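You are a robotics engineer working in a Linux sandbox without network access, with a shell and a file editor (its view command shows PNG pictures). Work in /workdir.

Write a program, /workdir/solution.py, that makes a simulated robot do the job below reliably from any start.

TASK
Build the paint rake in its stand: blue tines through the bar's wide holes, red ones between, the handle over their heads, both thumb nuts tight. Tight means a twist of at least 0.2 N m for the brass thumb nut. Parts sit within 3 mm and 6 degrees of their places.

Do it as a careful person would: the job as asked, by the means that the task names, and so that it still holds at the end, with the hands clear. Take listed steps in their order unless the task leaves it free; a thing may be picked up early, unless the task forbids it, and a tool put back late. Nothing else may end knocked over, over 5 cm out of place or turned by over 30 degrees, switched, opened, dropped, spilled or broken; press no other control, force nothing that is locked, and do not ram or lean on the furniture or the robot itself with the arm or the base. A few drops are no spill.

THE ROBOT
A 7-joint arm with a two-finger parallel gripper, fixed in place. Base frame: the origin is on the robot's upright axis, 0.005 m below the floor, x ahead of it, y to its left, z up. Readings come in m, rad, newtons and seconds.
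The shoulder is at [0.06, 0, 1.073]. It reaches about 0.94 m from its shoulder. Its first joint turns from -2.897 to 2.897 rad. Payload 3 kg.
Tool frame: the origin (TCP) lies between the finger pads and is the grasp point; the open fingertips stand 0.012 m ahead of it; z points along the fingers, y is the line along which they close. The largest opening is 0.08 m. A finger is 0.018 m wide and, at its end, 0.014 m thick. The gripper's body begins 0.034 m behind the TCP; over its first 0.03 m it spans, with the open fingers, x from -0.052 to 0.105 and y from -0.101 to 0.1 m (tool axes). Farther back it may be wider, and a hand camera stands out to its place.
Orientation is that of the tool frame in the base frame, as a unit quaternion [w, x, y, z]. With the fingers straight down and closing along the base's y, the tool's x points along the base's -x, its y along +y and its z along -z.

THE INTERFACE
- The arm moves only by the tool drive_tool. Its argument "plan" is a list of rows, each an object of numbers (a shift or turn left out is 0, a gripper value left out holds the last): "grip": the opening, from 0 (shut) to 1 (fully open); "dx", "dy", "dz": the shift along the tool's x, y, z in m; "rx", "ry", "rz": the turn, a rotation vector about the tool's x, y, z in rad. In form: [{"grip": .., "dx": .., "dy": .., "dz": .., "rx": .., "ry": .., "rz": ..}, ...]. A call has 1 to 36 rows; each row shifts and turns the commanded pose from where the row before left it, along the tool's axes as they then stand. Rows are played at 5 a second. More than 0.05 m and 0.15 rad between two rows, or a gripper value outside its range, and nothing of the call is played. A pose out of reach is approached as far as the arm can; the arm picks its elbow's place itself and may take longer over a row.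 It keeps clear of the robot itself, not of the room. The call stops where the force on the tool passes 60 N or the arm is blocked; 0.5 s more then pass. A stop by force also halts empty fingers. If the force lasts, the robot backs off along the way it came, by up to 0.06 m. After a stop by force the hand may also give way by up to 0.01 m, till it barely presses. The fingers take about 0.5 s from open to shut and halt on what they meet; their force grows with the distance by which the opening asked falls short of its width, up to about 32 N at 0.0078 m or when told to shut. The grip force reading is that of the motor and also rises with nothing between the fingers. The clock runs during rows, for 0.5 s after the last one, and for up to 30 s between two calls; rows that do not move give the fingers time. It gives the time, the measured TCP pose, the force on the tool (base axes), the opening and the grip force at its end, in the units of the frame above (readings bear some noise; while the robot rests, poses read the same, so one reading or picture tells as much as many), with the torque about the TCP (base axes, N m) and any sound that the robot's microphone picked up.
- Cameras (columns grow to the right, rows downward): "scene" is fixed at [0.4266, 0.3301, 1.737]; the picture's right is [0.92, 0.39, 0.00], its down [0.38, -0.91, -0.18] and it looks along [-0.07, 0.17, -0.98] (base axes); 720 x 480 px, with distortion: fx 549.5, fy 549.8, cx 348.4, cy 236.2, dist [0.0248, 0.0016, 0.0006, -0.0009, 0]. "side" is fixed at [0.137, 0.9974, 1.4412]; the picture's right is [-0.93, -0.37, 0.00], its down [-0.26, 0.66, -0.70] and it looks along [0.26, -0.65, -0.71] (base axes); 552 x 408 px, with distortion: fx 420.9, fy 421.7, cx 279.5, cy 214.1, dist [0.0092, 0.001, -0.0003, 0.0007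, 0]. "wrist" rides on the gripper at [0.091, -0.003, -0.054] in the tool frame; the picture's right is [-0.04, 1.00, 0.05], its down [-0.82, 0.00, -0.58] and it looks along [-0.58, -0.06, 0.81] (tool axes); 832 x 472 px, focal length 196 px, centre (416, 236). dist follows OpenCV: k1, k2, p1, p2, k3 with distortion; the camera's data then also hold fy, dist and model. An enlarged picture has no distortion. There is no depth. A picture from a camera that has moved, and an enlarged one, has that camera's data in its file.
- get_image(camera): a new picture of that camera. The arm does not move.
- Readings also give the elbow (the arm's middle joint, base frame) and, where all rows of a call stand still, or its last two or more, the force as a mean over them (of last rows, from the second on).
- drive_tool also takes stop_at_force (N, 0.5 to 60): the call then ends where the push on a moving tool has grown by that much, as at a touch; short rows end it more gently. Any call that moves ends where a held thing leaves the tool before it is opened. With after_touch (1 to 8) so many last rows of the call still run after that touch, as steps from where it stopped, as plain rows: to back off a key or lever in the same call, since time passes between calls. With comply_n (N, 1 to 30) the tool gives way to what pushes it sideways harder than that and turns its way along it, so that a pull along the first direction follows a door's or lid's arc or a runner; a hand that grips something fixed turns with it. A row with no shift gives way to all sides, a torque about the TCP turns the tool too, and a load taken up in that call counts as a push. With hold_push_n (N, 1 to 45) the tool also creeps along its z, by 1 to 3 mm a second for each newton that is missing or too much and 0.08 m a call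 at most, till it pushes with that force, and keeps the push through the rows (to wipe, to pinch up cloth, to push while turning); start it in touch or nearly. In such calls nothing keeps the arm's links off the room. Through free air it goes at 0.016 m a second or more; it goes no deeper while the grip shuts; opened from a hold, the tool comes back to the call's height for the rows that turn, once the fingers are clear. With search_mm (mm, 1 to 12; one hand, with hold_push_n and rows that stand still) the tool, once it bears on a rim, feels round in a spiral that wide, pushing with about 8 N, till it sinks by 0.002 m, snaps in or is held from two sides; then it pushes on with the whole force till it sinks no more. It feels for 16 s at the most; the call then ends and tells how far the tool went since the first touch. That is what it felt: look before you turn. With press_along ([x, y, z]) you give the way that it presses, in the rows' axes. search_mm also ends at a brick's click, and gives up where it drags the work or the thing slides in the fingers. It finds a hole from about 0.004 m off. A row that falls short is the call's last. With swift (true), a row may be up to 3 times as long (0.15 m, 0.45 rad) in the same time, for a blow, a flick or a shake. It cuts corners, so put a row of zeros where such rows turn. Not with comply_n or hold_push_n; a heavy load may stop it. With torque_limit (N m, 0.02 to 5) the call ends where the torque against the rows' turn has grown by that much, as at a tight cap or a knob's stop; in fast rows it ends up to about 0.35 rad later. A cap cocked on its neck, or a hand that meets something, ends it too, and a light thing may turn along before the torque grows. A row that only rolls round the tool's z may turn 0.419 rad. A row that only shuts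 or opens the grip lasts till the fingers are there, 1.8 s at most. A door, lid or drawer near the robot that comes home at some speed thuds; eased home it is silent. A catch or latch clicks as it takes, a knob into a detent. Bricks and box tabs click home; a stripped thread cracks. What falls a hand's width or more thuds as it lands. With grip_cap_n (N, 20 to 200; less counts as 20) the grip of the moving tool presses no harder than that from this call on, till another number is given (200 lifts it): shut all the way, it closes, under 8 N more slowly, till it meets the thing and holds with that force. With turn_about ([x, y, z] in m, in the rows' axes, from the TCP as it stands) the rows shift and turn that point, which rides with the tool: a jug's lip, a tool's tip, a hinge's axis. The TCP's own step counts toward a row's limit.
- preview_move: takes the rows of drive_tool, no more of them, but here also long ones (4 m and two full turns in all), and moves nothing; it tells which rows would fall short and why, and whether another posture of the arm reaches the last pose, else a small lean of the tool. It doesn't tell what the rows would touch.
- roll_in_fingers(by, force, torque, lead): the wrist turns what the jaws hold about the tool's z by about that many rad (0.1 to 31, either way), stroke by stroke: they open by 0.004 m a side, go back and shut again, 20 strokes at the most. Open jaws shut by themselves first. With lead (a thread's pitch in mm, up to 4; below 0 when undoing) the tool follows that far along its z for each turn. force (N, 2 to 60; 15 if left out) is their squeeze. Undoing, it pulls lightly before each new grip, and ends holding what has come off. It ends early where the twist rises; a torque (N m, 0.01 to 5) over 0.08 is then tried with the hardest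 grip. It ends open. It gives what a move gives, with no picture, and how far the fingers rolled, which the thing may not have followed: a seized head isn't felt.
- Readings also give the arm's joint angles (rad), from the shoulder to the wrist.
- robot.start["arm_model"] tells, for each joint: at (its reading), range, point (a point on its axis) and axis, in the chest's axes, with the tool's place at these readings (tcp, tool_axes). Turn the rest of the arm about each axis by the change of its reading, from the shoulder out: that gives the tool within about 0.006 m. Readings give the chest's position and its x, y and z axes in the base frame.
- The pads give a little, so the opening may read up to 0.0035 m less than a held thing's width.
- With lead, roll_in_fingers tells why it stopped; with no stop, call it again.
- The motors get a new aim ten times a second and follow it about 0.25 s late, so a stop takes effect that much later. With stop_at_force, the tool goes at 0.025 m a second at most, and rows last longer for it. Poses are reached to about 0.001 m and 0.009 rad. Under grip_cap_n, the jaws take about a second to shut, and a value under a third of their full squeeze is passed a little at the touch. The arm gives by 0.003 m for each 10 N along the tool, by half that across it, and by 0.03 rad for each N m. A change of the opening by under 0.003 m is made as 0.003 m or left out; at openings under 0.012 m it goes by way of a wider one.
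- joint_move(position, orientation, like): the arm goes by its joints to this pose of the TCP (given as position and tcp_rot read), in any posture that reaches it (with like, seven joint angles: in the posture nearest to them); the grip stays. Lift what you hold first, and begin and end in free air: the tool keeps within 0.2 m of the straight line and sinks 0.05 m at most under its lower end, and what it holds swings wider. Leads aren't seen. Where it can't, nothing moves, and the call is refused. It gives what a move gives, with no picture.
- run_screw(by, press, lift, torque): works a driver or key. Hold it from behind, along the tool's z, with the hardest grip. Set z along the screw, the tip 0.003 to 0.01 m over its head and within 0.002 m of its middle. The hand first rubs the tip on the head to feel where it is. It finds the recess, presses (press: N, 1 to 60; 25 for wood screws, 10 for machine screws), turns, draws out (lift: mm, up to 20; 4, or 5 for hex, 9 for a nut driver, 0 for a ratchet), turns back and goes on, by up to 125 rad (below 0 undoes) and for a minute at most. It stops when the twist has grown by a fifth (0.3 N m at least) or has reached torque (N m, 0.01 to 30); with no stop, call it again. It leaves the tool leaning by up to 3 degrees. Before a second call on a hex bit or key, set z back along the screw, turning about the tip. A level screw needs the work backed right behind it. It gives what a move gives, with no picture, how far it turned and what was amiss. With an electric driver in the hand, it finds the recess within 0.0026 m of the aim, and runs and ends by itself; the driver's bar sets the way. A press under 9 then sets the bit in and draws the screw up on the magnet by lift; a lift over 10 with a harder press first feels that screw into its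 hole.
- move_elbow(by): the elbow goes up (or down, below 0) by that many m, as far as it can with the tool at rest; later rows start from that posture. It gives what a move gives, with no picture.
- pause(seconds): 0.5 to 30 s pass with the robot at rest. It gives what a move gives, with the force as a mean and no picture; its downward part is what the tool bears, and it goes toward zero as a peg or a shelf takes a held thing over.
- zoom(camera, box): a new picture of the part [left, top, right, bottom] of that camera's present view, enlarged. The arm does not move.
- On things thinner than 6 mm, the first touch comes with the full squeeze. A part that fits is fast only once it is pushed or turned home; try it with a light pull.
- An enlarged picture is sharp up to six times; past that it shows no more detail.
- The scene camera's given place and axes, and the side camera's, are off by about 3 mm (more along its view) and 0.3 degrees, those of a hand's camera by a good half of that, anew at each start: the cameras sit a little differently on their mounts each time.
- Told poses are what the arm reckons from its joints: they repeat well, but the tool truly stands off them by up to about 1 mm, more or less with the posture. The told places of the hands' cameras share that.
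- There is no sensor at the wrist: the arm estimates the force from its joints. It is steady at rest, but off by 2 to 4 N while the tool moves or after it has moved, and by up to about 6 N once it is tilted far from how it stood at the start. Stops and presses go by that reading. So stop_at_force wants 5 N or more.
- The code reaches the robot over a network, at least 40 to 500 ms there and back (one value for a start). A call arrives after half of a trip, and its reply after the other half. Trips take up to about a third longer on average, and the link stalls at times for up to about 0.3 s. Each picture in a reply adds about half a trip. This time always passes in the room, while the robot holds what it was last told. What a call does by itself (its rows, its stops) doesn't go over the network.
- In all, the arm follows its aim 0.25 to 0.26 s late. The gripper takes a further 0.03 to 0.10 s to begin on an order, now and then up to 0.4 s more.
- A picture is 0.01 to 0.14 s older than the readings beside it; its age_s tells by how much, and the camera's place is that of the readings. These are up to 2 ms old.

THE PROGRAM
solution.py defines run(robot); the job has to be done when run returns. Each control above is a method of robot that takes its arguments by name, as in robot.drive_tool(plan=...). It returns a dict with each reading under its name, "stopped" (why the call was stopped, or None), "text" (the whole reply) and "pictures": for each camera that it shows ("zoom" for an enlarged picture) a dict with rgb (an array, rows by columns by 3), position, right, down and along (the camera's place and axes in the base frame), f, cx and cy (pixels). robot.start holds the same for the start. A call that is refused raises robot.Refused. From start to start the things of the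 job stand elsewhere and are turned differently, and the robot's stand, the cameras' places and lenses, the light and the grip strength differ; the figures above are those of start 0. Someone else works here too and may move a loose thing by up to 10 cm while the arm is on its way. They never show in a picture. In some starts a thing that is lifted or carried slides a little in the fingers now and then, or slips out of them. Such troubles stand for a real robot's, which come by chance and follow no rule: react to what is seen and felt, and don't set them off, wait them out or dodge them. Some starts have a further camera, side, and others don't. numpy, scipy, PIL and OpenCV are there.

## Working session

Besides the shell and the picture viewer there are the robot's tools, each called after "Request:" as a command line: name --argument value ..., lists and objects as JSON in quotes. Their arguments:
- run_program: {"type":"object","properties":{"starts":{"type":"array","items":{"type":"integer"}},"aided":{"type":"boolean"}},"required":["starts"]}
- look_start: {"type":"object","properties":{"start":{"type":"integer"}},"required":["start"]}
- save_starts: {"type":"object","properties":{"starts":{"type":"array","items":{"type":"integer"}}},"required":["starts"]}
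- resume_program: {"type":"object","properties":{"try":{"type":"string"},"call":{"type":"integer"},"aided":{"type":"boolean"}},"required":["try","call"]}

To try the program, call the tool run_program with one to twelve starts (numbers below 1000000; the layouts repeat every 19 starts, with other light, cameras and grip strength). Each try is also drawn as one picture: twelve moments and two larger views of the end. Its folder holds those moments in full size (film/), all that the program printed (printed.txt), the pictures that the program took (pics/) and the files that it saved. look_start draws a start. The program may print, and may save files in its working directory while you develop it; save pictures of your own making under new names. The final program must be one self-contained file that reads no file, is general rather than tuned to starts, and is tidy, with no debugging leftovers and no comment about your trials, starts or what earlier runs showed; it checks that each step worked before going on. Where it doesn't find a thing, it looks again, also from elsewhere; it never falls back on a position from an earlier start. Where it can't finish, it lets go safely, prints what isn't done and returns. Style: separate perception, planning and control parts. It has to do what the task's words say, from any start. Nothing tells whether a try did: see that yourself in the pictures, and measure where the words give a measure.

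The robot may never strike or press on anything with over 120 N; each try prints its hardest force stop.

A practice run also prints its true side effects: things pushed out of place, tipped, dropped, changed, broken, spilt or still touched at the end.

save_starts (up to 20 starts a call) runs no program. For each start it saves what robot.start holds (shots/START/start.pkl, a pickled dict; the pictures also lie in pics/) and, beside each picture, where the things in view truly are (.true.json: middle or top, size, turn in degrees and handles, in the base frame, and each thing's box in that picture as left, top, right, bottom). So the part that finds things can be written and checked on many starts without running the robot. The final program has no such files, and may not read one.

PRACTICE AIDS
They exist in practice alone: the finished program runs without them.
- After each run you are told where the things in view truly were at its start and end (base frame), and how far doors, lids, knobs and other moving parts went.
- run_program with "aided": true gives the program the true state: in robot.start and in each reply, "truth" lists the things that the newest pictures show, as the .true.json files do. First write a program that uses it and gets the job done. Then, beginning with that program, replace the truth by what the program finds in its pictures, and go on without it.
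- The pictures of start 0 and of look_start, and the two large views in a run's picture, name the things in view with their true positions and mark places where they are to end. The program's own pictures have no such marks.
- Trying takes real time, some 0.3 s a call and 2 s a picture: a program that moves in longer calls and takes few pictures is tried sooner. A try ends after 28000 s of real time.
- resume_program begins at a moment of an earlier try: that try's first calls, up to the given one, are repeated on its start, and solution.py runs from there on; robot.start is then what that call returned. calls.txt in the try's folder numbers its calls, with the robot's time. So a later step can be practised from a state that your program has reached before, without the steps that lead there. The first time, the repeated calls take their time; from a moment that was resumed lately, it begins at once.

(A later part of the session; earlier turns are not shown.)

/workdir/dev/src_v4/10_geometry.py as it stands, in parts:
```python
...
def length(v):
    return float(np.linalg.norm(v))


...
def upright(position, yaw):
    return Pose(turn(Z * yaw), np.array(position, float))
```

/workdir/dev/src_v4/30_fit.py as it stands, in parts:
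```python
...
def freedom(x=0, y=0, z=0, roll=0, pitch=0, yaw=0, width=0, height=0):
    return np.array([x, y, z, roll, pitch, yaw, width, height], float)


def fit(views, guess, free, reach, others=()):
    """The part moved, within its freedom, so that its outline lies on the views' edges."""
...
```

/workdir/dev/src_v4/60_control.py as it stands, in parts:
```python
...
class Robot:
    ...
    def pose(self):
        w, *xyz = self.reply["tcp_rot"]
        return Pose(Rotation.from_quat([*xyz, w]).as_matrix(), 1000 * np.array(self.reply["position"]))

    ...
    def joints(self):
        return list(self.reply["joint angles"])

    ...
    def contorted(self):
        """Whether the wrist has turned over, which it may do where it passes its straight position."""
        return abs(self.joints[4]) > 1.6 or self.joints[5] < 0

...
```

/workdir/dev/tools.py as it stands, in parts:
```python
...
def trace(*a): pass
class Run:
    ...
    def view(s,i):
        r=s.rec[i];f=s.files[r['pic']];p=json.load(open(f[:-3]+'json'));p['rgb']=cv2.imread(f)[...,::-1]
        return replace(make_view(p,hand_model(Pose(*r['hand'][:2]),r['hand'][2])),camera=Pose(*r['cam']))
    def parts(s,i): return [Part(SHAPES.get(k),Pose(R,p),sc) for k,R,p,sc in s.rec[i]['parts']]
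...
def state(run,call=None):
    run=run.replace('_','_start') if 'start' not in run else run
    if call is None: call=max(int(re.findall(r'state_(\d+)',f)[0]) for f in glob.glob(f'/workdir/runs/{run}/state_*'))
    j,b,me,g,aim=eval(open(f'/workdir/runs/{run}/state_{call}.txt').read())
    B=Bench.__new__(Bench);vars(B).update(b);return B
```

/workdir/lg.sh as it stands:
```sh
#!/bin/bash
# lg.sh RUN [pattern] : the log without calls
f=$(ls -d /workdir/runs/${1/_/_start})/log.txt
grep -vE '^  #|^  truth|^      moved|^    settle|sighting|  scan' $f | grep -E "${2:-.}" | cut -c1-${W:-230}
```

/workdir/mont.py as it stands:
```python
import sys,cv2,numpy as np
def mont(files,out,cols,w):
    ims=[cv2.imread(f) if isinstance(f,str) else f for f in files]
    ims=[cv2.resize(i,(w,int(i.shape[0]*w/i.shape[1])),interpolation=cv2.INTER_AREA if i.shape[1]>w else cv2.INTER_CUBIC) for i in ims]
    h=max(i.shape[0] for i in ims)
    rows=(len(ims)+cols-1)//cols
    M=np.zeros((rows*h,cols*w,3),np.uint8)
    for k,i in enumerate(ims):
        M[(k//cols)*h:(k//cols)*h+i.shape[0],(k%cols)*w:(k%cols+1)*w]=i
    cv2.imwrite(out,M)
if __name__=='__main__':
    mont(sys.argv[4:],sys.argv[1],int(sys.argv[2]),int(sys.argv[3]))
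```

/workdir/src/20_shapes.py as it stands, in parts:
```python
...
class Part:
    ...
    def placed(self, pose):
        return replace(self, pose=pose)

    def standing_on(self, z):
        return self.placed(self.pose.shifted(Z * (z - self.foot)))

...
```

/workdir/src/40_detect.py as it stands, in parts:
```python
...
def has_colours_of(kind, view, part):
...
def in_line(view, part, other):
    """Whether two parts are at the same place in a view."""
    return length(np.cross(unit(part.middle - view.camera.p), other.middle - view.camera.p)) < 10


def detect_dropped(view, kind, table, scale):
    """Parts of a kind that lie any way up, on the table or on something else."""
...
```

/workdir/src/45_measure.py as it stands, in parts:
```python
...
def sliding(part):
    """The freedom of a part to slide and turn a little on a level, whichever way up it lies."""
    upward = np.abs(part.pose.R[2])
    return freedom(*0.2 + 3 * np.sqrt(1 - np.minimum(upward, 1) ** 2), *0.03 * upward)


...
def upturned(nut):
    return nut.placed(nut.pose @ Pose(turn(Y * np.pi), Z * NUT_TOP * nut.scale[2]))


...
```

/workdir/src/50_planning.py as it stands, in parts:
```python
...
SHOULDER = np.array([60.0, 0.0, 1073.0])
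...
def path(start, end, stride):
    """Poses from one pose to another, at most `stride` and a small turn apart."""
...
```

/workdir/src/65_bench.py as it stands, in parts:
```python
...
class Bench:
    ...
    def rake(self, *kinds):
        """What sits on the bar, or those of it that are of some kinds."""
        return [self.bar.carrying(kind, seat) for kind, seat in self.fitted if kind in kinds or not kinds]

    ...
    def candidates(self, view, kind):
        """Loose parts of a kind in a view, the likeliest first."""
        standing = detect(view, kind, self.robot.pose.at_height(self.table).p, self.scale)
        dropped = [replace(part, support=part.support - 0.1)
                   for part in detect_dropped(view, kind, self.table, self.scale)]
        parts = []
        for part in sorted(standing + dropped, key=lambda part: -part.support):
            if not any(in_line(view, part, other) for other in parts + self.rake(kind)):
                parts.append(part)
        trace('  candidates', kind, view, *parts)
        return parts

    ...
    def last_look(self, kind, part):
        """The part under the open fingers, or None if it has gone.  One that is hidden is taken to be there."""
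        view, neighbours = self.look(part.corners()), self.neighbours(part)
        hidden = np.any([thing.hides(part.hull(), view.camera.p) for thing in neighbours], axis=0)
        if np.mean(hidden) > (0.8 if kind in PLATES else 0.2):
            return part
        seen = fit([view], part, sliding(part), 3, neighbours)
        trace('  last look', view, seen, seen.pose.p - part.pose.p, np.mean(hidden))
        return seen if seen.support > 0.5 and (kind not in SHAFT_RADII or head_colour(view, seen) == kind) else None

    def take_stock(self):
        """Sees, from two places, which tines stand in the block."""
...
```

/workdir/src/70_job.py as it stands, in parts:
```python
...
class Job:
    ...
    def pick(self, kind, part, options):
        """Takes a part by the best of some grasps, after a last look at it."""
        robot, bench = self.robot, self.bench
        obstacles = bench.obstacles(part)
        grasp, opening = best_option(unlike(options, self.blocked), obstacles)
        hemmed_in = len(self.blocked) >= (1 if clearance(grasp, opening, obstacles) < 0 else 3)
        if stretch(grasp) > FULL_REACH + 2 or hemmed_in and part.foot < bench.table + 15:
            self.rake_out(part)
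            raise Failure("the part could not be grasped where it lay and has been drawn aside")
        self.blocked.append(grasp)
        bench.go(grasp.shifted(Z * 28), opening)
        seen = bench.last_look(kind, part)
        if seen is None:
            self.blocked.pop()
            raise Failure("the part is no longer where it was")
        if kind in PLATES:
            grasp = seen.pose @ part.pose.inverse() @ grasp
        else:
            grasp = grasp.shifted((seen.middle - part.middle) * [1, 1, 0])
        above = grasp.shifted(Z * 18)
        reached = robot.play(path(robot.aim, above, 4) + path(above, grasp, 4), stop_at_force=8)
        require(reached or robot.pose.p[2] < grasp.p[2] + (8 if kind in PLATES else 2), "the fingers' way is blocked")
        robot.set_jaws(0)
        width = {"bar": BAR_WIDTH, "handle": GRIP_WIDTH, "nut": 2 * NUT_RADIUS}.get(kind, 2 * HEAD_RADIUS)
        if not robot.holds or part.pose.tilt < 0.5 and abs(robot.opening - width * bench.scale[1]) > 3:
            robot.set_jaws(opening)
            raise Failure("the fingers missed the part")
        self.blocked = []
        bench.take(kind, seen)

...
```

```bash
cd /workdir && grep -E '^  #(41[2-9]|42[0-9]|43[0-9])' runs/030_start50/log.txt | cut -c1-330; sed -n '417,423p' runs/030_start50/calls.txt | cut -c1-300; cat dev/tools.py; cat dev/tracer.py
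```

```text
  #412 drive 1 {'stop_at_force': 15} t 812.60 [ 685.9  444.3 1054. ] F [0.8, 0.6, 0.1] Mz 0.13 open 80.00 0.10 q [ 0.48  0.86 -0.36  1.48  0.12]
  #415 drive 7  t 820.80 [ 582.6  566.9 1040.6] F [1.3, -1.7, -0.1] Mz 0.09 open 80.00 0.00 q [ 0.51  0.85 -0.39  1.47  0.12]
  #417 drive 11  t 825.20 [665.9 497.  976.9] F [0.3, -1.4, 0.7] Mz 0.18 open 80.00 0.10 q [ 0.6   0.84 -0.51  1.4  -1.19]
  #419 drive 27  t 831.90 [296.8  43.7 960.3] F [1.5, 0.3, 0.6] Mz 0.24 open 80.00 0.00 q [-1.09  3.03 -1.08  1.59  1.17] out of reach, approached as far as the arm can: row 17 (row 17: the arm would meet the robot's body; short by 0.009 m and 0.035 rad)
  #420 drive 6  t 834.00 [296.9  43.5 960.7] F [1.6, 0.1, 0.7] Mz 0.24 open 80.00 0.10 q [-1.08  3.03 -1.08  1.59  1.16]
  #421 drive 1  t 835.10 [297.   43.5 960.7] F [1.5, 0.0, 1.0] Mz 0.23 open 80.00 0.10 q [-1.08  3.03 -1.08  1.59  1.16]
  #422 drive 18  t 838.60 [456.4 466.3 948. ] F [0.5, -1.5, -0.4] Mz 0.33 open 80.00 0.10 q [-1.62  1.86 -1.23  1.43  0.94] out of reach, approached as far as the arm can: row 13 (row 13: joint 1 at its end (1 is at the shoulder); short by 0.017 m and 0.035 rad)
  #423 drive 6  t 840.70 [456.4 466.3 948.1] F [0.8, -1.7, 0.3] Mz 0.33 open 80.00 0.00 q [-1.62  1.86 -1.23  1.43  0.95]
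  #424 drive 1  t 841.80 [456.4 466.3 948.2] F [0.8, -1.7, 0.4] Mz 0.34 open 80.00 0.00 q [-1.62  1.86 -1.23  1.43  0.95]
  #425 drive 7  t 843.00 [456.4 466.3 948.2] F [0.9, -1.9, 0.4] Mz 0.33 open 80.00 0.00 q [-1.62  1.86 -1.23  1.43  0.95] out of reach, approached as far as the arm can: row 2 (row 2: joint 1 at its end (1 is at the shoulder); short by 0.034 m and 0.052 rad)
  #426 drive 6  t 845.10 [456.4 466.3 948.2] F [0.9, -1.8, 0.4] Mz 0.34 open 80.00 0.10 q [-1.62  1.86 -1.23  1.43  0.95]
  #427 drive 1  t 846.20 [456.4 466.3 948.1] F [0.8, -1.8, 0.3] Mz 0.34 open 80.00 0.00 q [-1.62  1.86 -1.23  1.43  0.95]
  #428 drive 7  t 847.40 [456.4 466.3 948.2] F [0.9, -1.8, 0.2] Mz 0.34 open 80.00 0.10 q [-1.62  1.86 -1.23  1.43  0.95] out of reach, approached as far as the arm can: row 2 (row 2: joint 1 at its end (1 is at the shoulder); short by 0.035 m and 0.052 rad)
  #429 drive 6  t 849.50 [456.4 466.3 948.1] F [0.8, -1.8, 0.4] Mz 0.34 open 80.00 0.00 q [-1.62  1.86 -1.23  1.43  0.95]
  #430 drive 1  t 850.60 [456.4 466.3 948.1] F [0.9, -1.8, 0.3] Mz 0.34 open 80.00 0.10 q [-1.62  1.86 -1.23  1.43  0.95]
  #431 drive 7  t 851.90 [456.4 466.3 948.1] F [0.8, -1.7, 0.4] Mz 0.34 open 80.00 0.10 q [-1.62  1.86 -1.23  1.43  0.95] out of reach, approached as far as the arm can: row 2 (row 2: joint 1 at its end (1 is at the shoulder); short by 0.035 m and 0.052 rad)
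  #432 drive 6  t 853.90 [456.4 466.3 948.1] F [0.8, -1.8, 0.2] Mz 0.34 open 80.00 0.00 q [-1.62  1.86 -1.23  1.43  0.95]
  #433 drive 1  t 855.00 [456.4 466.3 948.1] F [0.9, -1.9, 0.2] Mz 0.33 open 80.00 0.00 q [-1.62  1.86 -1.23  1.43  0.95]
  #434 drive 7  t 856.30 [456.4 466.3 948.1] F [0.9, -1.9, 0.4] Mz 0.33 open 80.00 0.20 q [-1.62  1.86 -1.23  1.43  0.95] out of reach, approached as far as the arm can: row 2 (row 2: joint 1 at its end (1 is at the shoulder); short by 0.035 m and 0.052 rad)
  #435 drive 6  t 858.40 [456.4 466.3 948.1] F [0.9, -1.8, 0.3] Mz 0.33 open 80.00 0.10 q [-1.62  1.86 -1.23  1.43  0.95]
  #436 drive 1  t 859.40 [456.4 466.3 948.1] F [0.8, -1.8, 0.4] Mz 0.34 open 80.00 0.10 q [-1.62  1.86 -1.23  1.43  0.95]
  #437 drive 4  t 861.10 [ 455.5  465.7 1044.4] F [0.9, -0.7, 0.0] Mz 0.13 open 80.00 0.10 q [-1.48  1.78 -1.11  1.56  0.91]
417 825.2 s drive_tool
418 825.5 s zoom
419 831.9 s drive_tool
420 834.0 s drive_tool
421 835.1 s drive_tool
422 838.6 s drive_tool
423 840.7 s drive_tool
import glob,json,pickle,os,sys,time
exec(''.join(open(f).read() for f in sorted(glob.glob('/workdir/src/*.py'))))
sys.path.insert(0,'/workdir')
from mont import mont
np.set_printoptions(precision=2,suppress=True,linewidth=200)
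def truth(s):
    seen={}
    for f in glob.glob(f'/workdir/shots/{s}/pics/*.true.json'):
        for th in json.load(open(f))['things']: seen[(th['name'],tuple(th['centre']))]=th
    return list(seen.values())
def true_scale(T):
    t=[q for q in T if 'rake stand' in q['name']][0]
    b=[q for q in T if 'rake bar' in q['name']][0]
    s=(t['size'][0]+b['size'][0])/.502;return np.array([s,s,(t['size'][2]+b['size'][2])/.112])
def true_parts(T,kind):
    sc=true_scale(T);name={'bar':'rake bar','stand':'rake stand','handle':'rake handle','nut':'thumb nut','block':'tine block','head':' tine'}[kind]
    out=[]
    for t in T:
        if t['name'].endswith(name):
            p=np.array(t['centre'])*1000;p[2]=t['foot_top_z'][0]*1000+(44*sc[2] if kind=='head' else 0)
            out.append(Part(SHAPES[kind],upright(p,np.radians(t['yaw'])),sc))
    return out
def tool_of(r):
    q=r['tcp_rot'];return Pose(Rotation.from_quat([q[1],q[2],q[3],q[0]]).as_matrix(),np.array(r['position'])*1000)
def draw(view,parts,reach=0.8,others=(),k=1):
    im=cv2.resize(np.clip(view.rgb,0,255).astype(np.uint8)[...,::-1],None,fx=k,fy=k,interpolation=cv2.INTER_CUBIC).copy()
    for part in parts:
        m=EdgeMatch(view,part,reach,others)
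        for u,h in zip(view.project(part.at(m.points)),m.hits(part)):
            cv2.circle(im,tuple(np.round(((u+.5)*k-.5)*16).astype(int)),16,(0,255,0) if h>.5 else (255,0,255),-1,cv2.LINE_AA,4)
    return im
def trace(*a): pass
class Run:
    def __init__(s,d):
        s.d=glob.glob(f'/workdir/runs/{d}')[0];s.rec=pickle.load(open(s.d+'/rec.pkl','rb'))
        s.files=[f for f in sorted(glob.glob(s.d+'/pics/*.png'),key=lambda f:int(os.path.basename(f).split('_')[0])) if not os.path.basename(f).startswith('000')]
    def view(s,i):
        r=s.rec[i];f=s.files[r['pic']];p=json.load(open(f[:-3]+'json'));p['rgb']=cv2.imread(f)[...,::-1]
        return replace(make_view(p,hand_model(Pose(*r['hand'][:2]),r['hand'][2])),camera=Pose(*r['cam']))
    def parts(s,i): return [Part(SHAPES.get(k),Pose(R,p),sc) for k,R,p,sc in s.rec[i]['parts']]
    def image(s,i):
        im=np.clip(s.view(i).rgb,0,255).astype(np.uint8)[...,::-1].copy()
        for d in s.rec[i]['dots']:
            for u in d: cv2.circle(im,tuple(np.round(u[:2]*16).astype(int)),14,(0,255,0) if u[2]>.5 else (255,0,255),-1,cv2.LINE_AA,4)
        cv2.putText(im,f"{i} {s.rec[i]['tag']}",(5,25),0,.8,(0,255,255),2);return im
import re
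def state(run,call=None):
    run=run.replace('_','_start') if 'start' not in run else run
    if call is None: call=max(int(re.findall(r'state_(\d+)',f)[0]) for f in glob.glob(f'/workdir/runs/{run}/state_*'))
    j,b,me,g,aim=eval(open(f'/workdir/runs/{run}/state_{call}.txt').read())
    B=Bench.__new__(Bench);vars(B).update(b);return B


# ---- development tracing (not part of the final program) ----
import pickle as _pickle, traceback as _tb, time as _time
np.set_printoptions(precision=2, suppress=True, linewidth=250)
_S = dict(t0=_time.time(), log=None, pics=0, calls=globals().get('_CALL0', 0), rec=[], ids={})
_make_view = make_view
def make_view(picture, hand):
    v = _make_view(picture, hand); _S['ids'][id(v.rgb)] = picture.get('_n'); return v
def _kind(p):
    return next((k for k, s in SHAPES.items() if s is p.shape), 'part')
def _src(a):
    if isinstance(a, Part): return f"Part(SHAPES[{_kind(a)!r}],{_src(a.pose)},{_src(a.scale)})"
    if isinstance(a, Pose): return f"Pose({_src(a.R)},{_src(a.p)})"
    if isinstance(a, np.ndarray): return f"np.array({a.tolist()}).reshape({a.shape})"
    if isinstance(a, dict): return '{' + ','.join(f'{k!r}:{_src(v)}' for k, v in a.items() if k not in ('robot', 'bench', 'troubles')) + '}'
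    if isinstance(a, list): return '[' + ','.join(map(_src, a)) + ']'
    if isinstance(a, tuple): return '(' + ''.join(_src(b) + ',' for b in a) + ')'
    return repr(a)
def _fmt(a):
    if isinstance(a, ValueError): return _tb.format_exc()
    if isinstance(a, Job):
        open(f"state_{_S['calls']}.txt", 'w').write(_src((vars(a), vars(a.bench), a.robot.mount_error, a.robot.grip, a.robot.aim)))
        return f"at call {_S['calls']} real {_time.time() - _S['t0']:.0f} cpu {_time.process_time():.0f}"
    if isinstance(a, Part): return f"<{_kind(a)} {a.pose.p} yaw {np.degrees(a.pose.yaw):.2f} tilt {np.degrees(a.pose.tilt):.1f} sup {a.support:.2f}>"
    if isinstance(a, View): return f"[pic {_S['ids'].get(id(a.rgb))} rec {len(_S['rec'])}]"
    if isinstance(a, Pose): return f"<{a.p} {np.degrees(turn_vector(a.R))}>"
    if isinstance(a, (float, np.floating)): return f"{a:.2f}"
    return str(a)
def trace(*args):
    print(*map(_fmt, args), file=_S['log'], flush=True)
    v = next((a for a in args if isinstance(a, View)), None)
    if v is not None:
        dots = []
        for p in args:
            if isinstance(p, Part):
                m = EdgeMatch(v, p, 0.8); dots.append(np.column_stack([v.project(p.at(m.points)), m.hits(p)]).astype(np.float32))
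        _S['rec'].append(dict(tag=args[0].strip(), pic=_S['ids'].get(id(v.rgb)), cam=(v.camera.R, v.camera.p), hand=(v.hand.pose.R, v.hand.pose.p, 2 * v.hand.shape[-3].low[1]),
            parts=[(_kind(p), p.pose.R, p.pose.p, p.scale) for p in args if isinstance(p, Part)], dots=dots))
class _Proxy:
    def __init__(s, api): s._a = api; s.start = api.start; s.Refused = api.Refused; s._last = set()
    def __getattr__(s, name):
        def call(**k):
            d = {a: b for a, b in k.items() if a != 'plan'}
            try: r = getattr(s._a, name)(**k)
            except s._a.Refused as e:
                trace('  # REFUSED', name, d, e); raise
            _S['calls'] += 1
            for p in r.get('pictures', {}).values(): p['_n'] = _S['pics']; _S['pics'] += 1
            if 'position' in r and not r.get('pictures'):
                known = ('clock', 'position', 'tcp_rot', 'wrist_force', 'moment', 'opening', 'grip_force', 'joint', 'elbow', 'chest', 'mean force', 'stopped')
                extra = [l for l in r['text'].split('\n') if not l.startswith(known)]
                trace(f"  #{_S['calls']}", name[:5], len(k.get('plan', [])), d or '', 't', r['clock'], np.array(r['position']) * 1000, 'F', r['wrist_force'], 'Mz', r['moment'][2], 'open', r['opening'] * 1000, r['grip_force'], 'q', np.array(r['joint angles'])[2:], *(['STOP', r['stopped'].replace('the force on the tool changed by as much as was asked', 'TOUCH').split('; the commanded')[0]] if r['stopped'] else []), *extra)
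            if r.get('truth'):
                now = {(t['name'], tuple(t['centre']), t['yaw'], t['tilt']) for t in r['truth'] if any(w in t['name'] for w in ('rake', 'tine', 'nut'))}
                if now - s._last: trace('  truth', *sorted(now - s._last))
                s._last |= now
            return r
        return call
_run = run
def run(robot):
    _S['log'] = open('log.txt', 'w'); t0 = _time.time()
    try: _run(_Proxy(robot))
    except Exception:
        trace('CRASH', _tb.format_exc()); print('CRASH', _tb.format_exc()[-300:])
    trace('END real', _time.time() - t0, 'pics', _S['pics'])
    _pickle.dump(_S['rec'], open('rec.pkl', 'wb'))
_trace0 = trace
def trace(*args):
    _trace0(*args)
    if _time.time() - _S['t0'] > globals().get('_LIMIT', 2000) and args[0] not in ('CRASH', 'END'): raise KeyError('development time limit')
```

```bash
cd /workdir && python3 - <<'E'
import re,glob,numpy as np
out=[]
for f in sorted(glob.glob('runs/0[23]*/log.txt')):
    q=[list(map(float,m.split())) for m in re.findall(r' q \[([^\]]*)\]',open(f).read())]
    q=np.array([x for x in q if len(x)==5])
    if len(q): out.append((np.abs(q[:,0]).max(),f[5:-8]))
print(sorted(out)[::-1][:25])
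E
cat > /tmp/t.py <<'E'
exec(open('/workdir/dev/tools.py').read())
R=Run('030_start50');B=state('030_50')
for i in (67,69,103,101,57):
    v=R.view(i);p=R.parts(i)[0]
    g=p.placed(upright(p.pose.p,p.pose.yaw)).standing_on(B.table)
    for q in (g,upturned(g)):
        f=fit([v],q,freedom(15,15),4)
        print(i,round(f.pose.tilt,2),round(f.support,2),has_colours_of('nut',v,f))
    print([ (round(x.pose.tilt,2),round(x.support,2)) for x in detect_dropped(v,'nut',B.table,B.scale)])
E
python3 /tmp/t.py; cat src/30_fit*; grep -n 'nut' src/20_shapes*
```

```text
[(np.float64(1.65), '028_start39'), (np.float64(1.62), '030_start50'), (np.float64(1.55), '020_start14'), (np.float64(1.25), '025_start30'), (np.float64(1.16), '023_start29'), (np.float64(1.15), '025_start35'), (np.float64(1.09), '030_start53'), (np.float64(1.07), '030_start54'), (np.float64(1.03), '030_start49'), (np.float64(1.02), '020_start13'), (np.float64(0.96), '030_start52'), (np.float64(0.9), '028_start44'), (np.float64(0.85), '020_start22'), (np.float64(0.84), '028_start37'), (np.float64(0.83), '027_start40'), (np.float64(0.81), '030_start55'), (np.float64(0.8), '030_start48'), (np.float64(0.8), '027_start37'), (np.float64(0.79), '027_start38'), (np.float64(0.77), '023_start27'), (np.float64(0.75), '030_start47'), (np.float64(0.74), '028_start38'), (np.float64(0.74), '025_start33'), (np.float64(0.74), '020_start19'), (np.float64(0.72), '020_start16')]
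67 0.0 0.81 True
67 3.14 0.83 True
[(3.14, np.float64(0.84)), (0.01, np.float64(0.81)), (1.63, np.float64(0.68))]
69 0.0 0.63 True
69 3.14 0.94 True
[(3.13, np.float64(0.94)), (0.13, np.float64(0.65))]
103 0.0 0.99 True
103 3.14 0.41 True
[(0.07, np.float64(0.73))]
101 0.0 0.99 True
101 3.14 0.52 True
[(0.0, np.float64(0.99))]
57 0.0 0.96 True
57 3.14 0.48 True
[(0.0, np.float64(0.97))]
# =============================================================================
# Perception: pictures, and fitting models to their edges
# =============================================================================

# Brightness and two colour differences, the latter stressed: shadows have little colour.
EDGE_COLOURS = np.array([[0.4, 0.4, 0.2], [0.8, -0.8, 0], [0.35, 0.35, -0.7]], np.float32)


@dataclass(frozen=True)
class View:
    """A picture without distortion, its camera, the hand as it stood, and what that held."""
    rgb: np.ndarray
    camera: Pose
    focal: float
    centre: np.ndarray
    hand: Part
    load: Part = None

    def project(self, points):
        local = self.camera.inverse()(points)
        return self.centre + self.focal * local[..., :2] / np.maximum(local[..., 2:], 1.0)

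    def rays(self, pixels):
        flat = (np.asarray(pixels, float) - self.centre) / self.focal
        return unit(np.concatenate([flat, np.ones_like(flat[..., :1])], -1) @ self.camera.R.T)

    def on_level(self, pixels, z):
        rays = self.rays(pixels)
        return self.camera.p + rays * (z - self.camera.p[2]) / np.minimum(rays[..., 2:], -0.02)

    def pixel_size(self, points):
        return np.maximum(self.camera.inverse()(points)[..., 2], 1.0) / self.focal

    def frames(self, points, margin=3):
        pixels = self.project(points)
        return ((pixels > margin) & (pixels < np.array(self.rgb.shape[1::-1]) - 1 - margin)).all(-1)

    def shows(self, points):
        hidden = [part.hides(points, self.camera.p) for part in (self.hand, self.load) if part]
        return self.frames(points) & ~np.any(hidden, axis=0)

    def sample(self, pixels):
        """Colours at a two-dimensional array of pixel positions."""
        pixels = pixels.astype(np.float32)
        return cv2.remap(self.rgb, pixels[..., 0], pixels[..., 1], cv2.INTER_LINEAR,
                         borderMode=cv2.BORDER_REPLICATE)

    def colours(self, points):
        return self.sample(self.project(points)[None])[0]

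    def corrected(self, mount_error):
        return replace(self, camera=self.camera.nudged(mount_error))


def make_view(picture, hand):
    rgb, focal = picture["rgb"].astype(np.float32), picture["f"]
    centre = np.array([picture["cx"], picture["cy"]]) - 0.5
    if picture.get("dist") is not None:
        lens = np.array([[focal, 0, centre[0]], [0, picture.get("fy", focal), centre[1]], [0, 0, 1]])
        ideal = np.array([[focal, 0, centre[0]], [0, focal, centre[1]], [0, 0, 1]])
        rgb = cv2.undistort(rgb, lens, np.array(picture["dist"], float), None, ideal)
    axes = np.column_stack([picture["right"], picture["down"], picture["along"]])
    camera = Pose(Rotation.from_matrix(axes).as_matrix(), 1000 * np.array(picture["position"]))
    return View(rgb, camera, focal, centre, hand)


class EdgeMatch:
    """For each visible point of a part's outline, the likeliest edge within `reach` of it."""

    def __init__(self, view, part, reach, others=()):
        eye = view.camera.p
        outlines = [solid.outline(part.local(eye)) for solid in part.shape]
        points, tangents = (np.vstack(column) for column in zip(*outlines))
        weights = np.repeat([solid.weight for solid in part.shape], [len(line[0]) for line in outlines])
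        world = part.at(points)
        seen = view.shows(world)
        for thing in (part, *others):
            seen &= ~thing.hides(world, eye)
        self.view, self.points, self.weights, world = view, points[seen], weights[seen], world[seen]
        pixels = view.project(world)
        along = unit(view.project(part.at(self.points + 0.1 * tangents[seen])) - pixels)
        self.normals = along[:, ::-1] * [1, -1]
        self.targets, self.strength = pixels, np.zeros(len(pixels))
        self.pixel = view.pixel_size(world)
        self.reach = np.clip(reach / self.pixel, 2.0, 60.0)
        if len(pixels):
            self._search(pixels, along)

    def _search(self, pixels, along):
        half = int(np.ceil(self.reach.max())) + 3
        steps = np.arange(-half, half + 1.0)
        line = pixels[:, None] + steps[None, :, None] * self.normals[:, None]
        profile = np.mean([self.view.sample(line + side * along[:, None]) for side in (-1, 0, 1)], 0)
        slope = np.linalg.norm(gaussian_filter1d(profile @ EDGE_COLOURS.T, 1.0, 1, order=1), axis=2)
        peaks = (slope >= np.roll(slope, 1, 1)) & (slope > np.roll(slope, -1, 1))
        distance = np.abs(steps) / self.reach[:, None]
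        merit = np.sqrt(slope) * np.exp(-distance ** 2) * (peaks & (distance <= 1))
        rows, best = np.arange(len(pixels)), np.clip(merit.argmax(1), 1, 2 * half - 1)
        before, peak, after = (slope[rows, best + k] for k in (-1, 0, 1))
        fraction = np.clip(0.5 * (after - before) / np.maximum(2 * peak - before - after, 1e-6), -1, 1)
        self.targets = pixels + (steps[best] + fraction)[:, None] * self.normals
        self.strength = np.clip((peak - 1.0) / 2.0, 0, 1) * (merit[rows, best] > 0)

    def misses(self, part, view=None):
        """Signed distances in pixels from the outline to the edges found."""
        pixels = (view or self.view).project(part.at(self.points))
        return ((pixels - self.targets) * self.normals).sum(1)

    def hits(self, part):
        return self.strength * (np.abs(self.misses(part)) < np.maximum(0.8, 0.45 / self.pixel))


def robust_solve(misses, matches, freedom, start):
    """Parameters that make misses(parameters) small; `freedom` is their likely size."""
    weights = np.concatenate([m.weights * m.strength for m in matches])
    tolerance = np.concatenate([m.reach for m in matches]) / 3
    free = np.flatnonzero(freedom)
    values = start.copy()
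    for _ in range(2):
        errors = misses(values)
        slopes = np.column_stack([(misses(values + 1e-3 * freedom * np.eye(len(values))[i]) - errors) / 1e-3
                                  for i in free])
        step = np.zeros(len(free))
        for widening in (3, 2, 1.5, 1, 1):
            trust = weights / (1 + ((errors + slopes @ step) / (widening * tolerance)) ** 2) ** 2
            weighted = slopes.T * trust / tolerance ** 2
            step = -np.linalg.solve(weighted @ slopes + np.eye(len(free)),
                                    weighted @ errors + values[free] / freedom[free])
        values[free] += step * freedom[free]
    return values


def freedom(x=0, y=0, z=0, roll=0, pitch=0, yaw=0, width=0, height=0):
    return np.array([x, y, z, roll, pitch, yaw, width, height], float)


def fit(views, guess, free, reach, others=()):
    """The part moved, within its freedom, so that its outline lies on the views' edges."""
    step = np.zeros(8)
    for distance in np.geomspace(reach, 0.8, 2 + int(2 * np.log2(reach / 0.8))):
        matches = [EdgeMatch(view, guess.nudged(step), distance, others) for view in views]
        if sum(len(m.points) for m in matches) < 10:
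            return replace(guess, support=0.0)
        step = robust_solve(lambda s: np.concatenate([m.misses(guess.nudged(s)) for m in matches]),
                            matches, free, step)
    part = guess.nudged(step)
    return replace(part, support=sum(m.hits(part) @ m.weights for m in matches)
                   / sum(m.weights.sum() for m in matches))


def calibrate(sightings):
    """The error of the hand camera's mount, and the bar, from (view, bar) pairs."""
    first = sightings[0][1]
    guess = first.placed(upright(first.pose.p, first.pose.yaw))
    free = np.concatenate([freedom(20, 20, 20, yaw=0.1, width=0.1, height=0.1), [3] * 3, [0.005] * 3])
    values = np.zeros(14)
    matches = [EdgeMatch(view, bar, 1.0) for view, bar in sightings]

    def misses(v):
        return np.concatenate([m.misses(guess.nudged(v[:8]), view.corrected(v[8:]))
                               for m, (view, _) in zip(matches, sightings)])

    for slack in (0.02, 0.1, 0.4):
        values = robust_solve(lambda v: slack * misses(v), matches, free, values)
    for reach in (1.5, 1.0, 0.8):
        matches = [EdgeMatch(view.corrected(values[8:]), guess.nudged(values[:8]), reach)
                   for view, _ in sightings]
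        values = robust_solve(misses, matches, free, values)
    bar = guess.nudged(values[:8])
    supports = sorted(np.average(m.hits(bar), weights=m.weights) for m in matches)
    return values[8:], replace(bar, support=supports[1])


160:    "nut": [Cylinder(0, NUT_RADIUS, (COLLAR + 1, NUT_TOP - 1), 0.2), Cylinder(0, 9.1, (0, COLLAR + 1), 0.2, rims=()),
```

```bash
cd /workdir && python3 - <<'E'
import sys; sys.path.insert(0,'dev'); from ed import *
sub('65','''        trace('  last look', view, seen, seen.pose.p - part.pose.p, np.mean(hidden))
''','''        trace('  last look', view, seen, seen.pose.p - part.pose.p, np.mean(hidden))
        if kind == "nut" and fit([view], upturned(part), sliding(part), 3, neighbours).support > seen.support + 0.12:
            return None
''')
sub('65','''The part under the open fingers, or None if it has gone.  One that is hidden is taken to be there.''','''The part under the open fingers, or None if it is not as thought.  One that is hidden is taken on trust.''')
sub('65','''            if not any(in_line(view, part, other) for other in parts + self.rake(kind)):
''','''            in_range = length(part.middle - self.middle) < 650 and length((part.middle - SHOULDER)[:2]) > 280
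            if in_range and not any(in_line(view, part, other) for other in parts + self.rake(kind)):
''')
sub('60','''        """Whether the wrist has turned over, which it may do where it passes its straight position."""
        return abs(self.joints[4]) > 1.6 or self.joints[5] < 0''','''        """Whether the elbow has swung far aside, or the wrist has turned over in passing its straight position."""
        return abs(self.joints[2]) > 1.3 or abs(self.joints[4]) > 1.6 or self.joints[5] < 0''')
sub('70','the part is no longer where it was','the part does not lie as it was seen')
E
W=170 ./lg.sh 030_55 'STEP|track stand|TROUBLE|tightened|off centre|wind'
```

```text
STEP finding the parts at call 2 real 1 cpu 0
STEP the bar in the stand at call 27 real 37 cpu 7
  track stand [pic 19 rec 20] <stand [570.92 514.01 795.95] yaw 143.72 tilt 0.0 sup 0.70>
STEP tine 1 (blue) at call 46 real 72 cpu 8
STEP tine 2 (red) at call 70 real 103 cpu 9
STEP tine 3 (red) at call 86 real 129 cpu 9
STEP tine 4 (red) at call 102 real 152 cpu 9
STEP tine 5 (red) at call 118 real 180 cpu 9
STEP tine 6 (blue) at call 135 real 205 cpu 9
STEP the handle at call 154 real 235 cpu 10
  track stand [pic 41 rec 48] <stand [570.88 514.17 795.67] yaw 143.75 tilt 0.0 sup 0.72>
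  track stand [pic 50 rec 58] <stand [571.03 513.74 795.78] yaw 143.74 tilt 0.0 sup 0.68>
  track stand [pic 61 rec 70] <stand [570.82 514.31 796.06] yaw 143.74 tilt 0.0 sup 0.67>
STEP the first nut at call 239 real 411 cpu 11
STEP the second nut at call 296 real 526 cpu 13
STEP tightening the nuts at call 355 real 668 cpu 15
  track stand [pic 78 rec 93] <stand [570.8  514.31 795.8 ] yaw 143.67 tilt 0.0 sup 0.69>
  track stand [pic 81 rec 97] <stand [570.58 514.5  795.72] yaw 143.66 tilt 0.0 sup 0.70>
    wind -0.01 [-0.08 -0.03  0.09  0.03 -0.03 -0.06 -0.09  0.06 -0.15 -0.16 -0.03 -0.01 -0.01  0.16  0.11] 0.10
    wind -0.03 [0.01 0.27 0.34 0.32 0.48] 0.39
tightened -100 [0.   0.1  0.39] <nut [654.33 450.45 886.82] yaw 143.50 tilt 0.0 sup 0.97>
  track stand [pic 85 rec 102] <stand [570.5  514.19 796.01] yaw 143.51 tilt 0.0 sup 0.71>
    wind 0.03 [ 0.08  0.1   0.24  0.14 -0.11 -0.05  0.14  0.27  0.23  0.18  0.36  0.33  0.14  0.16  0.33  0.26  0.31  0.35  0.35] 0.29
    wind 0.04 [0.4  0.3  0.38 0.44] 0.33
tightened 100 [0.   0.29 0.33] <nut [488.51 575.87 887.84] yaw 143.20 tilt 0.0 sup 0.94>
  track stand [pic 89 rec 107] <stand [570.7  514.3  796.11] yaw 143.34 tilt 0.0 sup 0.71>
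    wind -0.06 [0.67] 0.61
tightened -100 [0.   0.61] <nut [654.67 450.57 887.03] yaw 143.05 tilt 0.0 sup 0.97>
  track stand [pic 92 rec 111] <stand [570.5  514.93 796.18] yaw 142.42 tilt 0.0 sup 0.37>
  track stand [pic 98 rec 120] <stand [575.46 520.24 795.73] yaw 139.17 tilt 0.0 sup 0.74>
    wind 0.00 [0.54 0.36 0.53] 0.48
tightened 100 [0.   0.48] <nut [498.59 587.23 887.75] yaw 138.88 tilt 0.0 sup 0.96>
STEP the last check at call 501 real 868 cpu 20
  track stand [pic 101 rec 124] <stand [575.72 520.02 795.86] yaw 139.19 tilt 0.0 sup 0.68>
off centre [-0.36  0.33 -0.  ]
```

```bash
cd /workdir && sed -n '/pic 89 rec 107/,/pic 98 rec 120/p' runs/030_start55/log.txt | grep -v moved | cut -c1-260; W=170 ./lg.sh 030_55 | sed -n '/STEP the handle/,/STEP the first/p'
```

```text
  track stand [pic 89 rec 107] <stand [570.7  514.3  796.11] yaw 143.34 tilt 0.0 sup 0.71>
  track bar [pic 89 rec 108] <bar [571.4  513.76 852.3 ] yaw 143.05 tilt 0.0 sup 0.95> [-0.09 -0.18  0.11]
  #463 drive 10  t 823.10 [655.  451.3 936.6] F [1.3, -1.6, 1.2] Mz -0.05 open 34.80 0.10 q [ 0.29  1.27 -0.22  1.11 -1.17]
  #464 drive 1 {'stop_at_force': 15} t 824.30 [654.6 451.7 928.1] F [1.6, -2.6, 0.2] Mz 0.05 open 34.80 0.10 q [ 0.29  1.27 -0.23  1.1  -1.16]
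  nut on stud [pic 90 rec 109] <nut [654.33 450.51 887.59] yaw 143.05 tilt 0.0 sup 0.98> gap 0.38 [ 0.96  0.63 40.61]
  #466 drive 7 {'stop_at_force': 9} t 827.10 [654.7 450.1 901.8] F [1.4, -1.0, 2.6] Mz 0.01 open 34.80 0.10 q [ 0.28  1.29 -0.23  1.05 -1.16]
  #467 drive 1  t 828.30 [654.5 450.8 901.7] F [1.4, -0.2, 1.4] Mz -0.05 open 34.80 0.10 q [ 0.3   1.28 -0.26  1.06 -1.26]
  #468 drive 2  t 829.50 [654.5 450.8 901.7] F [1.4, -0.1, 1.3] Mz -0.05 open 34.80 0.00 q [ 0.3   1.28 -0.26  1.06 -1.26]
  #469 drive 1  t 830.80 [654.6 450.9 901.7] F [1.7, 0.1, 1.4] Mz -0.04 open 25.80 67.10 q [ 0.3   1.28 -0.26  1.07 -1.26]
  #470 drive 1  t 831.90 [654.6 450.9 901.7] F [0.7, -0.8, 4.6] Mz -0.05 open 25.80 66.90 q [ 0.3   1.28 -0.26  1.07 -1.26]
  #471 drive 1  t 833.00 [654.6 450.8 901.7] F [0.1, -0.3, 4.9] Mz 0.67 open 25.80 67.60 q [ 0.28  1.29 -0.24  1.06 -1.17]
  truth ('brass thumb nut', (0.499, 0.588, 0.895), -162.0, 0) ('brass thumb nut', (0.655, 0.451, 0.894), 78.0, 0) ('broad blue tine', (0.522, 0.567, 0.85), 128.0, 0) ('broad blue tine', (0.631, 0.471, 0.85), -33.0, 0) ('fine red tine', (0.544, 0.548, 0.85), 17
  #472 drive 5  t 834.90 [654.4 451.  901.3] F [0.7, -1.3, 2.5] Mz -0.14 open 34.80 0.10 q [ 0.35  1.29 -0.3   1.06 -1.52]
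  truth ('brass thumb nut', (0.655, 0.451, 0.894), 77.0, 0) ('grey rake stand', (0.577, 0.52, 0.829), -41.0, 0)
    wind -0.06 [0.67] 0.61
  nut on stud [pic 91 rec 110] <nut [654.67 450.57 887.03] yaw 143.05 tilt 0.0 sup 0.97> gap -0.18 [-0.05  0.1  14.41]
tightened -100 [0.   0.61] <nut [654.67 450.57 887.03] yaw 143.05 tilt 0.0 sup 0.97>
  #474 drive 2  t 836.90 [654.9 450.5 937.6] F [0.9, -1.8, 2.2] Mz -0.10 open 34.80 0.00 q [ 0.36  1.26 -0.28  1.13 -1.53]
  #475 drive 12  t 840.10 [590.9 540.2 955.7] F [1.1, -0.5, 0.9] Mz -0.08 open 80.00 0.00 q [ 0.15  1.16 -0.12  1.19 -0.08]
  track stand [pic 92 rec 111] <stand [570.5  514.93 796.18] yaw 142.42 tilt 0.0 sup 0.37>
  track bar [pic 92 rec 112] <bar [571.53 514.09 852.46] yaw 142.74 tilt 0.0 sup 0.31> [ 0.09 -0.34  0.16]
  #477 drive 3  t 842.20 [592.5 541.3 960.3] F [2.2, -1.0, -0.5] Mz -0.07 open 80.00 0.10 q [ 0.15  1.14 -0.12  1.2  -0.08]
  candidates loaded stand [pic 93 rec 113]
inspect loaded stand [pic 93 rec 114] None <loaded stand [571.4  513.76 795.83] yaw 143.05 tilt 0.0 sup 0.00>
  #479 drive 5  t 845.20 [ 551.9  494.  1036. ] F [1.1, -1.4, 0.8] Mz -0.02 open 80.00 0.00 q [ 0.15  1.47 -0.08  1.18  0.04]
  candidates loaded stand [pic 94 rec 115]
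  #481 drive 25  t 852.10 [ 591.3  533.8 1036.3] F [2.2, -1.6, 1.6] Mz 0.02 open 80.00 0.10 q [ 0.61  1.07 -0.44  1.38 -2.96]
  candidates loaded stand [pic 95 rec 116]
  #483 drive 14  t 856.80 [ 590.5  494.7 1036.2] F [1.3, -1.1, 1.2] Mz -0.04 open 80.00 0.00 q [ 0.39  1.28 -0.24  1.27 -1.49]
  candidates loaded stand [pic 96 rec 117] <loaded stand [576.05 519.5  796.03] yaw 139.13 tilt 0.0 sup 0.60>
  #485 drive 13  t 861.40 [599.5 546.4 961.1] F [1.6, -1.3, 1.8] Mz 0.09 open 80.00 0.10 q [ 0.14  1.07 -0.11  1.23 -0.02]
  candidates loaded stand [pic 97 rec 118]
inspect loaded stand [pic 97 rec 119] <loaded stand [575.49 520.18 796.03] yaw 139.15 tilt 0.0 sup 0.55>
  #487 drive 3  t 864.00 [595.9 545.1 956.4] F [1.3, -0.4, 1.0] Mz 0.02 open 80.00 0.00 q [ 0.14  1.11 -0.11  1.2  -0.01]
  track stand [pic 98 rec 120] <stand [575.46 520.24 795.73] yaw 139.17 tilt 0.0 sup 0.74>
STEP the handle at call 154 real 235 cpu 10
  track stand [pic 41 rec 48] <stand [570.88 514.17 795.67] yaw 143.75 tilt 0.0 sup 0.72>
  track bar [pic 41 rec 49] <bar [572.02 514.19 852.19] yaw 143.76 tilt 0.0 sup 0.96> [ 0.48 -0.31 -0.29]
inspect handle [pic 42 rec 50] <handle [689.68 227.01 796.03] yaw 150.24 tilt 0.0 sup 0.96>
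      option <[702.78 219.58 825.15] [173.97 -46.22   0.  ]> 34.69 stretch 592.66 room 69.88 cost 5.97
  last look [pic 43 rec 51] <handle [689.66 226.63 795.62] yaw 150.28 tilt 0.0 sup 0.99> [-0.1  -0.39 -0.11] 0.00
  in hand [pic 44 rec 52] <handle [572.47 513.51 930.78] yaw 144.03 tilt 0.3 sup 0.90> [-15.4   0.   29.6] [-15.17   0.31  30.17] [-0.1   0.36 -0.15]
  down [ 0.26 -0.08 -0.86] True
  in hand [pic 45 rec 53] <handle [573.06 513.43 876.35] yaw 143.76 tilt 1.0 sup 0.93> [-15.17   0.31  30.17] [-14.5    0.38  31.53] [ 0.04  1.13 -0.08]
  in hand [pic 46 rec 54] <handle [571.26 514.57 931.94] yaw 144.00 tilt 0.1 sup 0.99> [-14.5    0.38  31.53] [-15.2    0.43  30.62] [-0.07  0.9  -0.25]
  down [ 0.09  0.35 -0.56] True
  in hand [pic 47 rec 55] <handle [571.41 515.23 876.75] yaw 143.90 tilt 1.3 sup 0.88> [-15.2    0.43  30.62] [-15.2    0.57  31.99] [-0.1   2.07 -0.35]
  in hand [pic 48 rec 56] <handle [572.02 514.82 932.38] yaw 143.70 tilt 1.3 sup 0.90> [-15.2    0.57  31.99] [-16.04   0.44  30.47] [-0.09  0.52 -0.18]
  down [ 0.07 -0.04 21.29] True
  in hand [pic 49 rec 57] <handle [574.64 512.5  898.73] yaw 143.50 tilt 1.4 sup 0.97> [-16.04   0.44  30.47] [-15.03   0.23  31.63] [-0.18  1.59 -0.09]
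  track stand [pic 50 rec 58] <stand [571.03 513.74 795.78] yaw 143.74 tilt 0.0 sup 0.68>
  track bar [pic 50 rec 59] <bar [571.56 514.21 852.31] yaw 143.75 tilt 0.0 sup 0.96> [0.38 0.26 0.13]
  in hand [pic 51 rec 60] <handle [571.   515.01 932.98] yaw 143.71 tilt 1.2 sup 0.93> [-15.03   0.23  31.63] [-16.02   0.34  30.12] [-0.17  0.33 -0.12]
  down [ 0.36 -0.11  1.06] True
  in hand [pic 52 rec 61] <handle [572.88 513.19 878.37] yaw 144.14 tilt 1.5 sup 0.93> [-16.02   0.34  30.12] [-15.01   0.54  31.67] [-0.24  1.67 -0.29]
  in hand [pic 53 rec 62] <handle [571.04 514.71 932.72] yaw 143.60 tilt 1.4 sup 0.93> [-15.01   0.54  31.67] [-15.92   0.45  30.04] [-0.36  0.26 -0.22]
  down [ 0.26  0.14 -0.97] True
  in hand [pic 54 rec 63] <handle [571.37 513.   875.83] yaw 143.83 tilt 2.5 sup 0.90> [-15.92   0.45  30.04] [-15.01   0.64  32.13] [-0.36  2.68 -0.45]
  in hand [pic 55 rec 64] <handle [570.9  514.38 933.48] yaw 143.65 tilt 2.2 sup 0.93> [-15.01   0.64  32.13] [-15.88   0.48  30.24] [-0.49  0.43 -0.22]
  down [ 0.26  0.37 20.97] True
  in hand [pic 56 rec 65] <handle [574.09 514.62 899.12] yaw 143.49 tilt 0.7 sup 0.99> [-15.88   0.48  30.24] [-15.07   0.29  31.04] [-0.53  1.18 -0.09]
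  in hand [pic 57 rec 66] <handle [571.19 513.65 932.38] yaw 144.22 tilt 0.1 sup 0.96> [-15.07   0.29  31.04] [-15.17   0.5   30.63] [-0.71  1.12 -0.28]
  down [ 0.03  0.37 -1.24] True
  in hand [pic 58 rec 67] <handle [571.7  512.87 875.88] yaw 143.82 tilt 2.1 sup 0.85> [-15.17   0.5   30.63] [-15.02   0.73  32.32] [-0.67  2.61 -0.44]
  in hand [pic 59 rec 68] <handle [571.06 514.58 934.02] yaw 143.58 tilt 2.8 sup 0.99> [-15.02   0.73  32.32] [-15.85   0.49  30.07] [-0.76  0.35 -0.19]
  down [-0.95 -0.25  1.12] True
  in hand [pic 60 rec 69] <handle [571.61 514.81 879.57] yaw 143.69 tilt 0.5 sup 0.86> [-15.85   0.49  30.07] [-15.41   0.45  30.58] [-0.84  0.88 -0.16]
  track stand [pic 61 rec 70] <stand [570.82 514.31 796.06] yaw 143.74 tilt 0.0 sup 0.67>
  track bar [pic 61 rec 71] <bar [572.17 514.21 852.45] yaw 143.77 tilt 0.0 sup 0.97> [-0.49 -0.36  0.14]
handle seated [pic 61 rec 72] <handle [571.98 515.49 880.7 ] yaw 143.71 tilt 1.0 sup 0.97> [ 0.91 -0.93  1.56]
STEP the first nut at call 239 real 411 cpu 11
```

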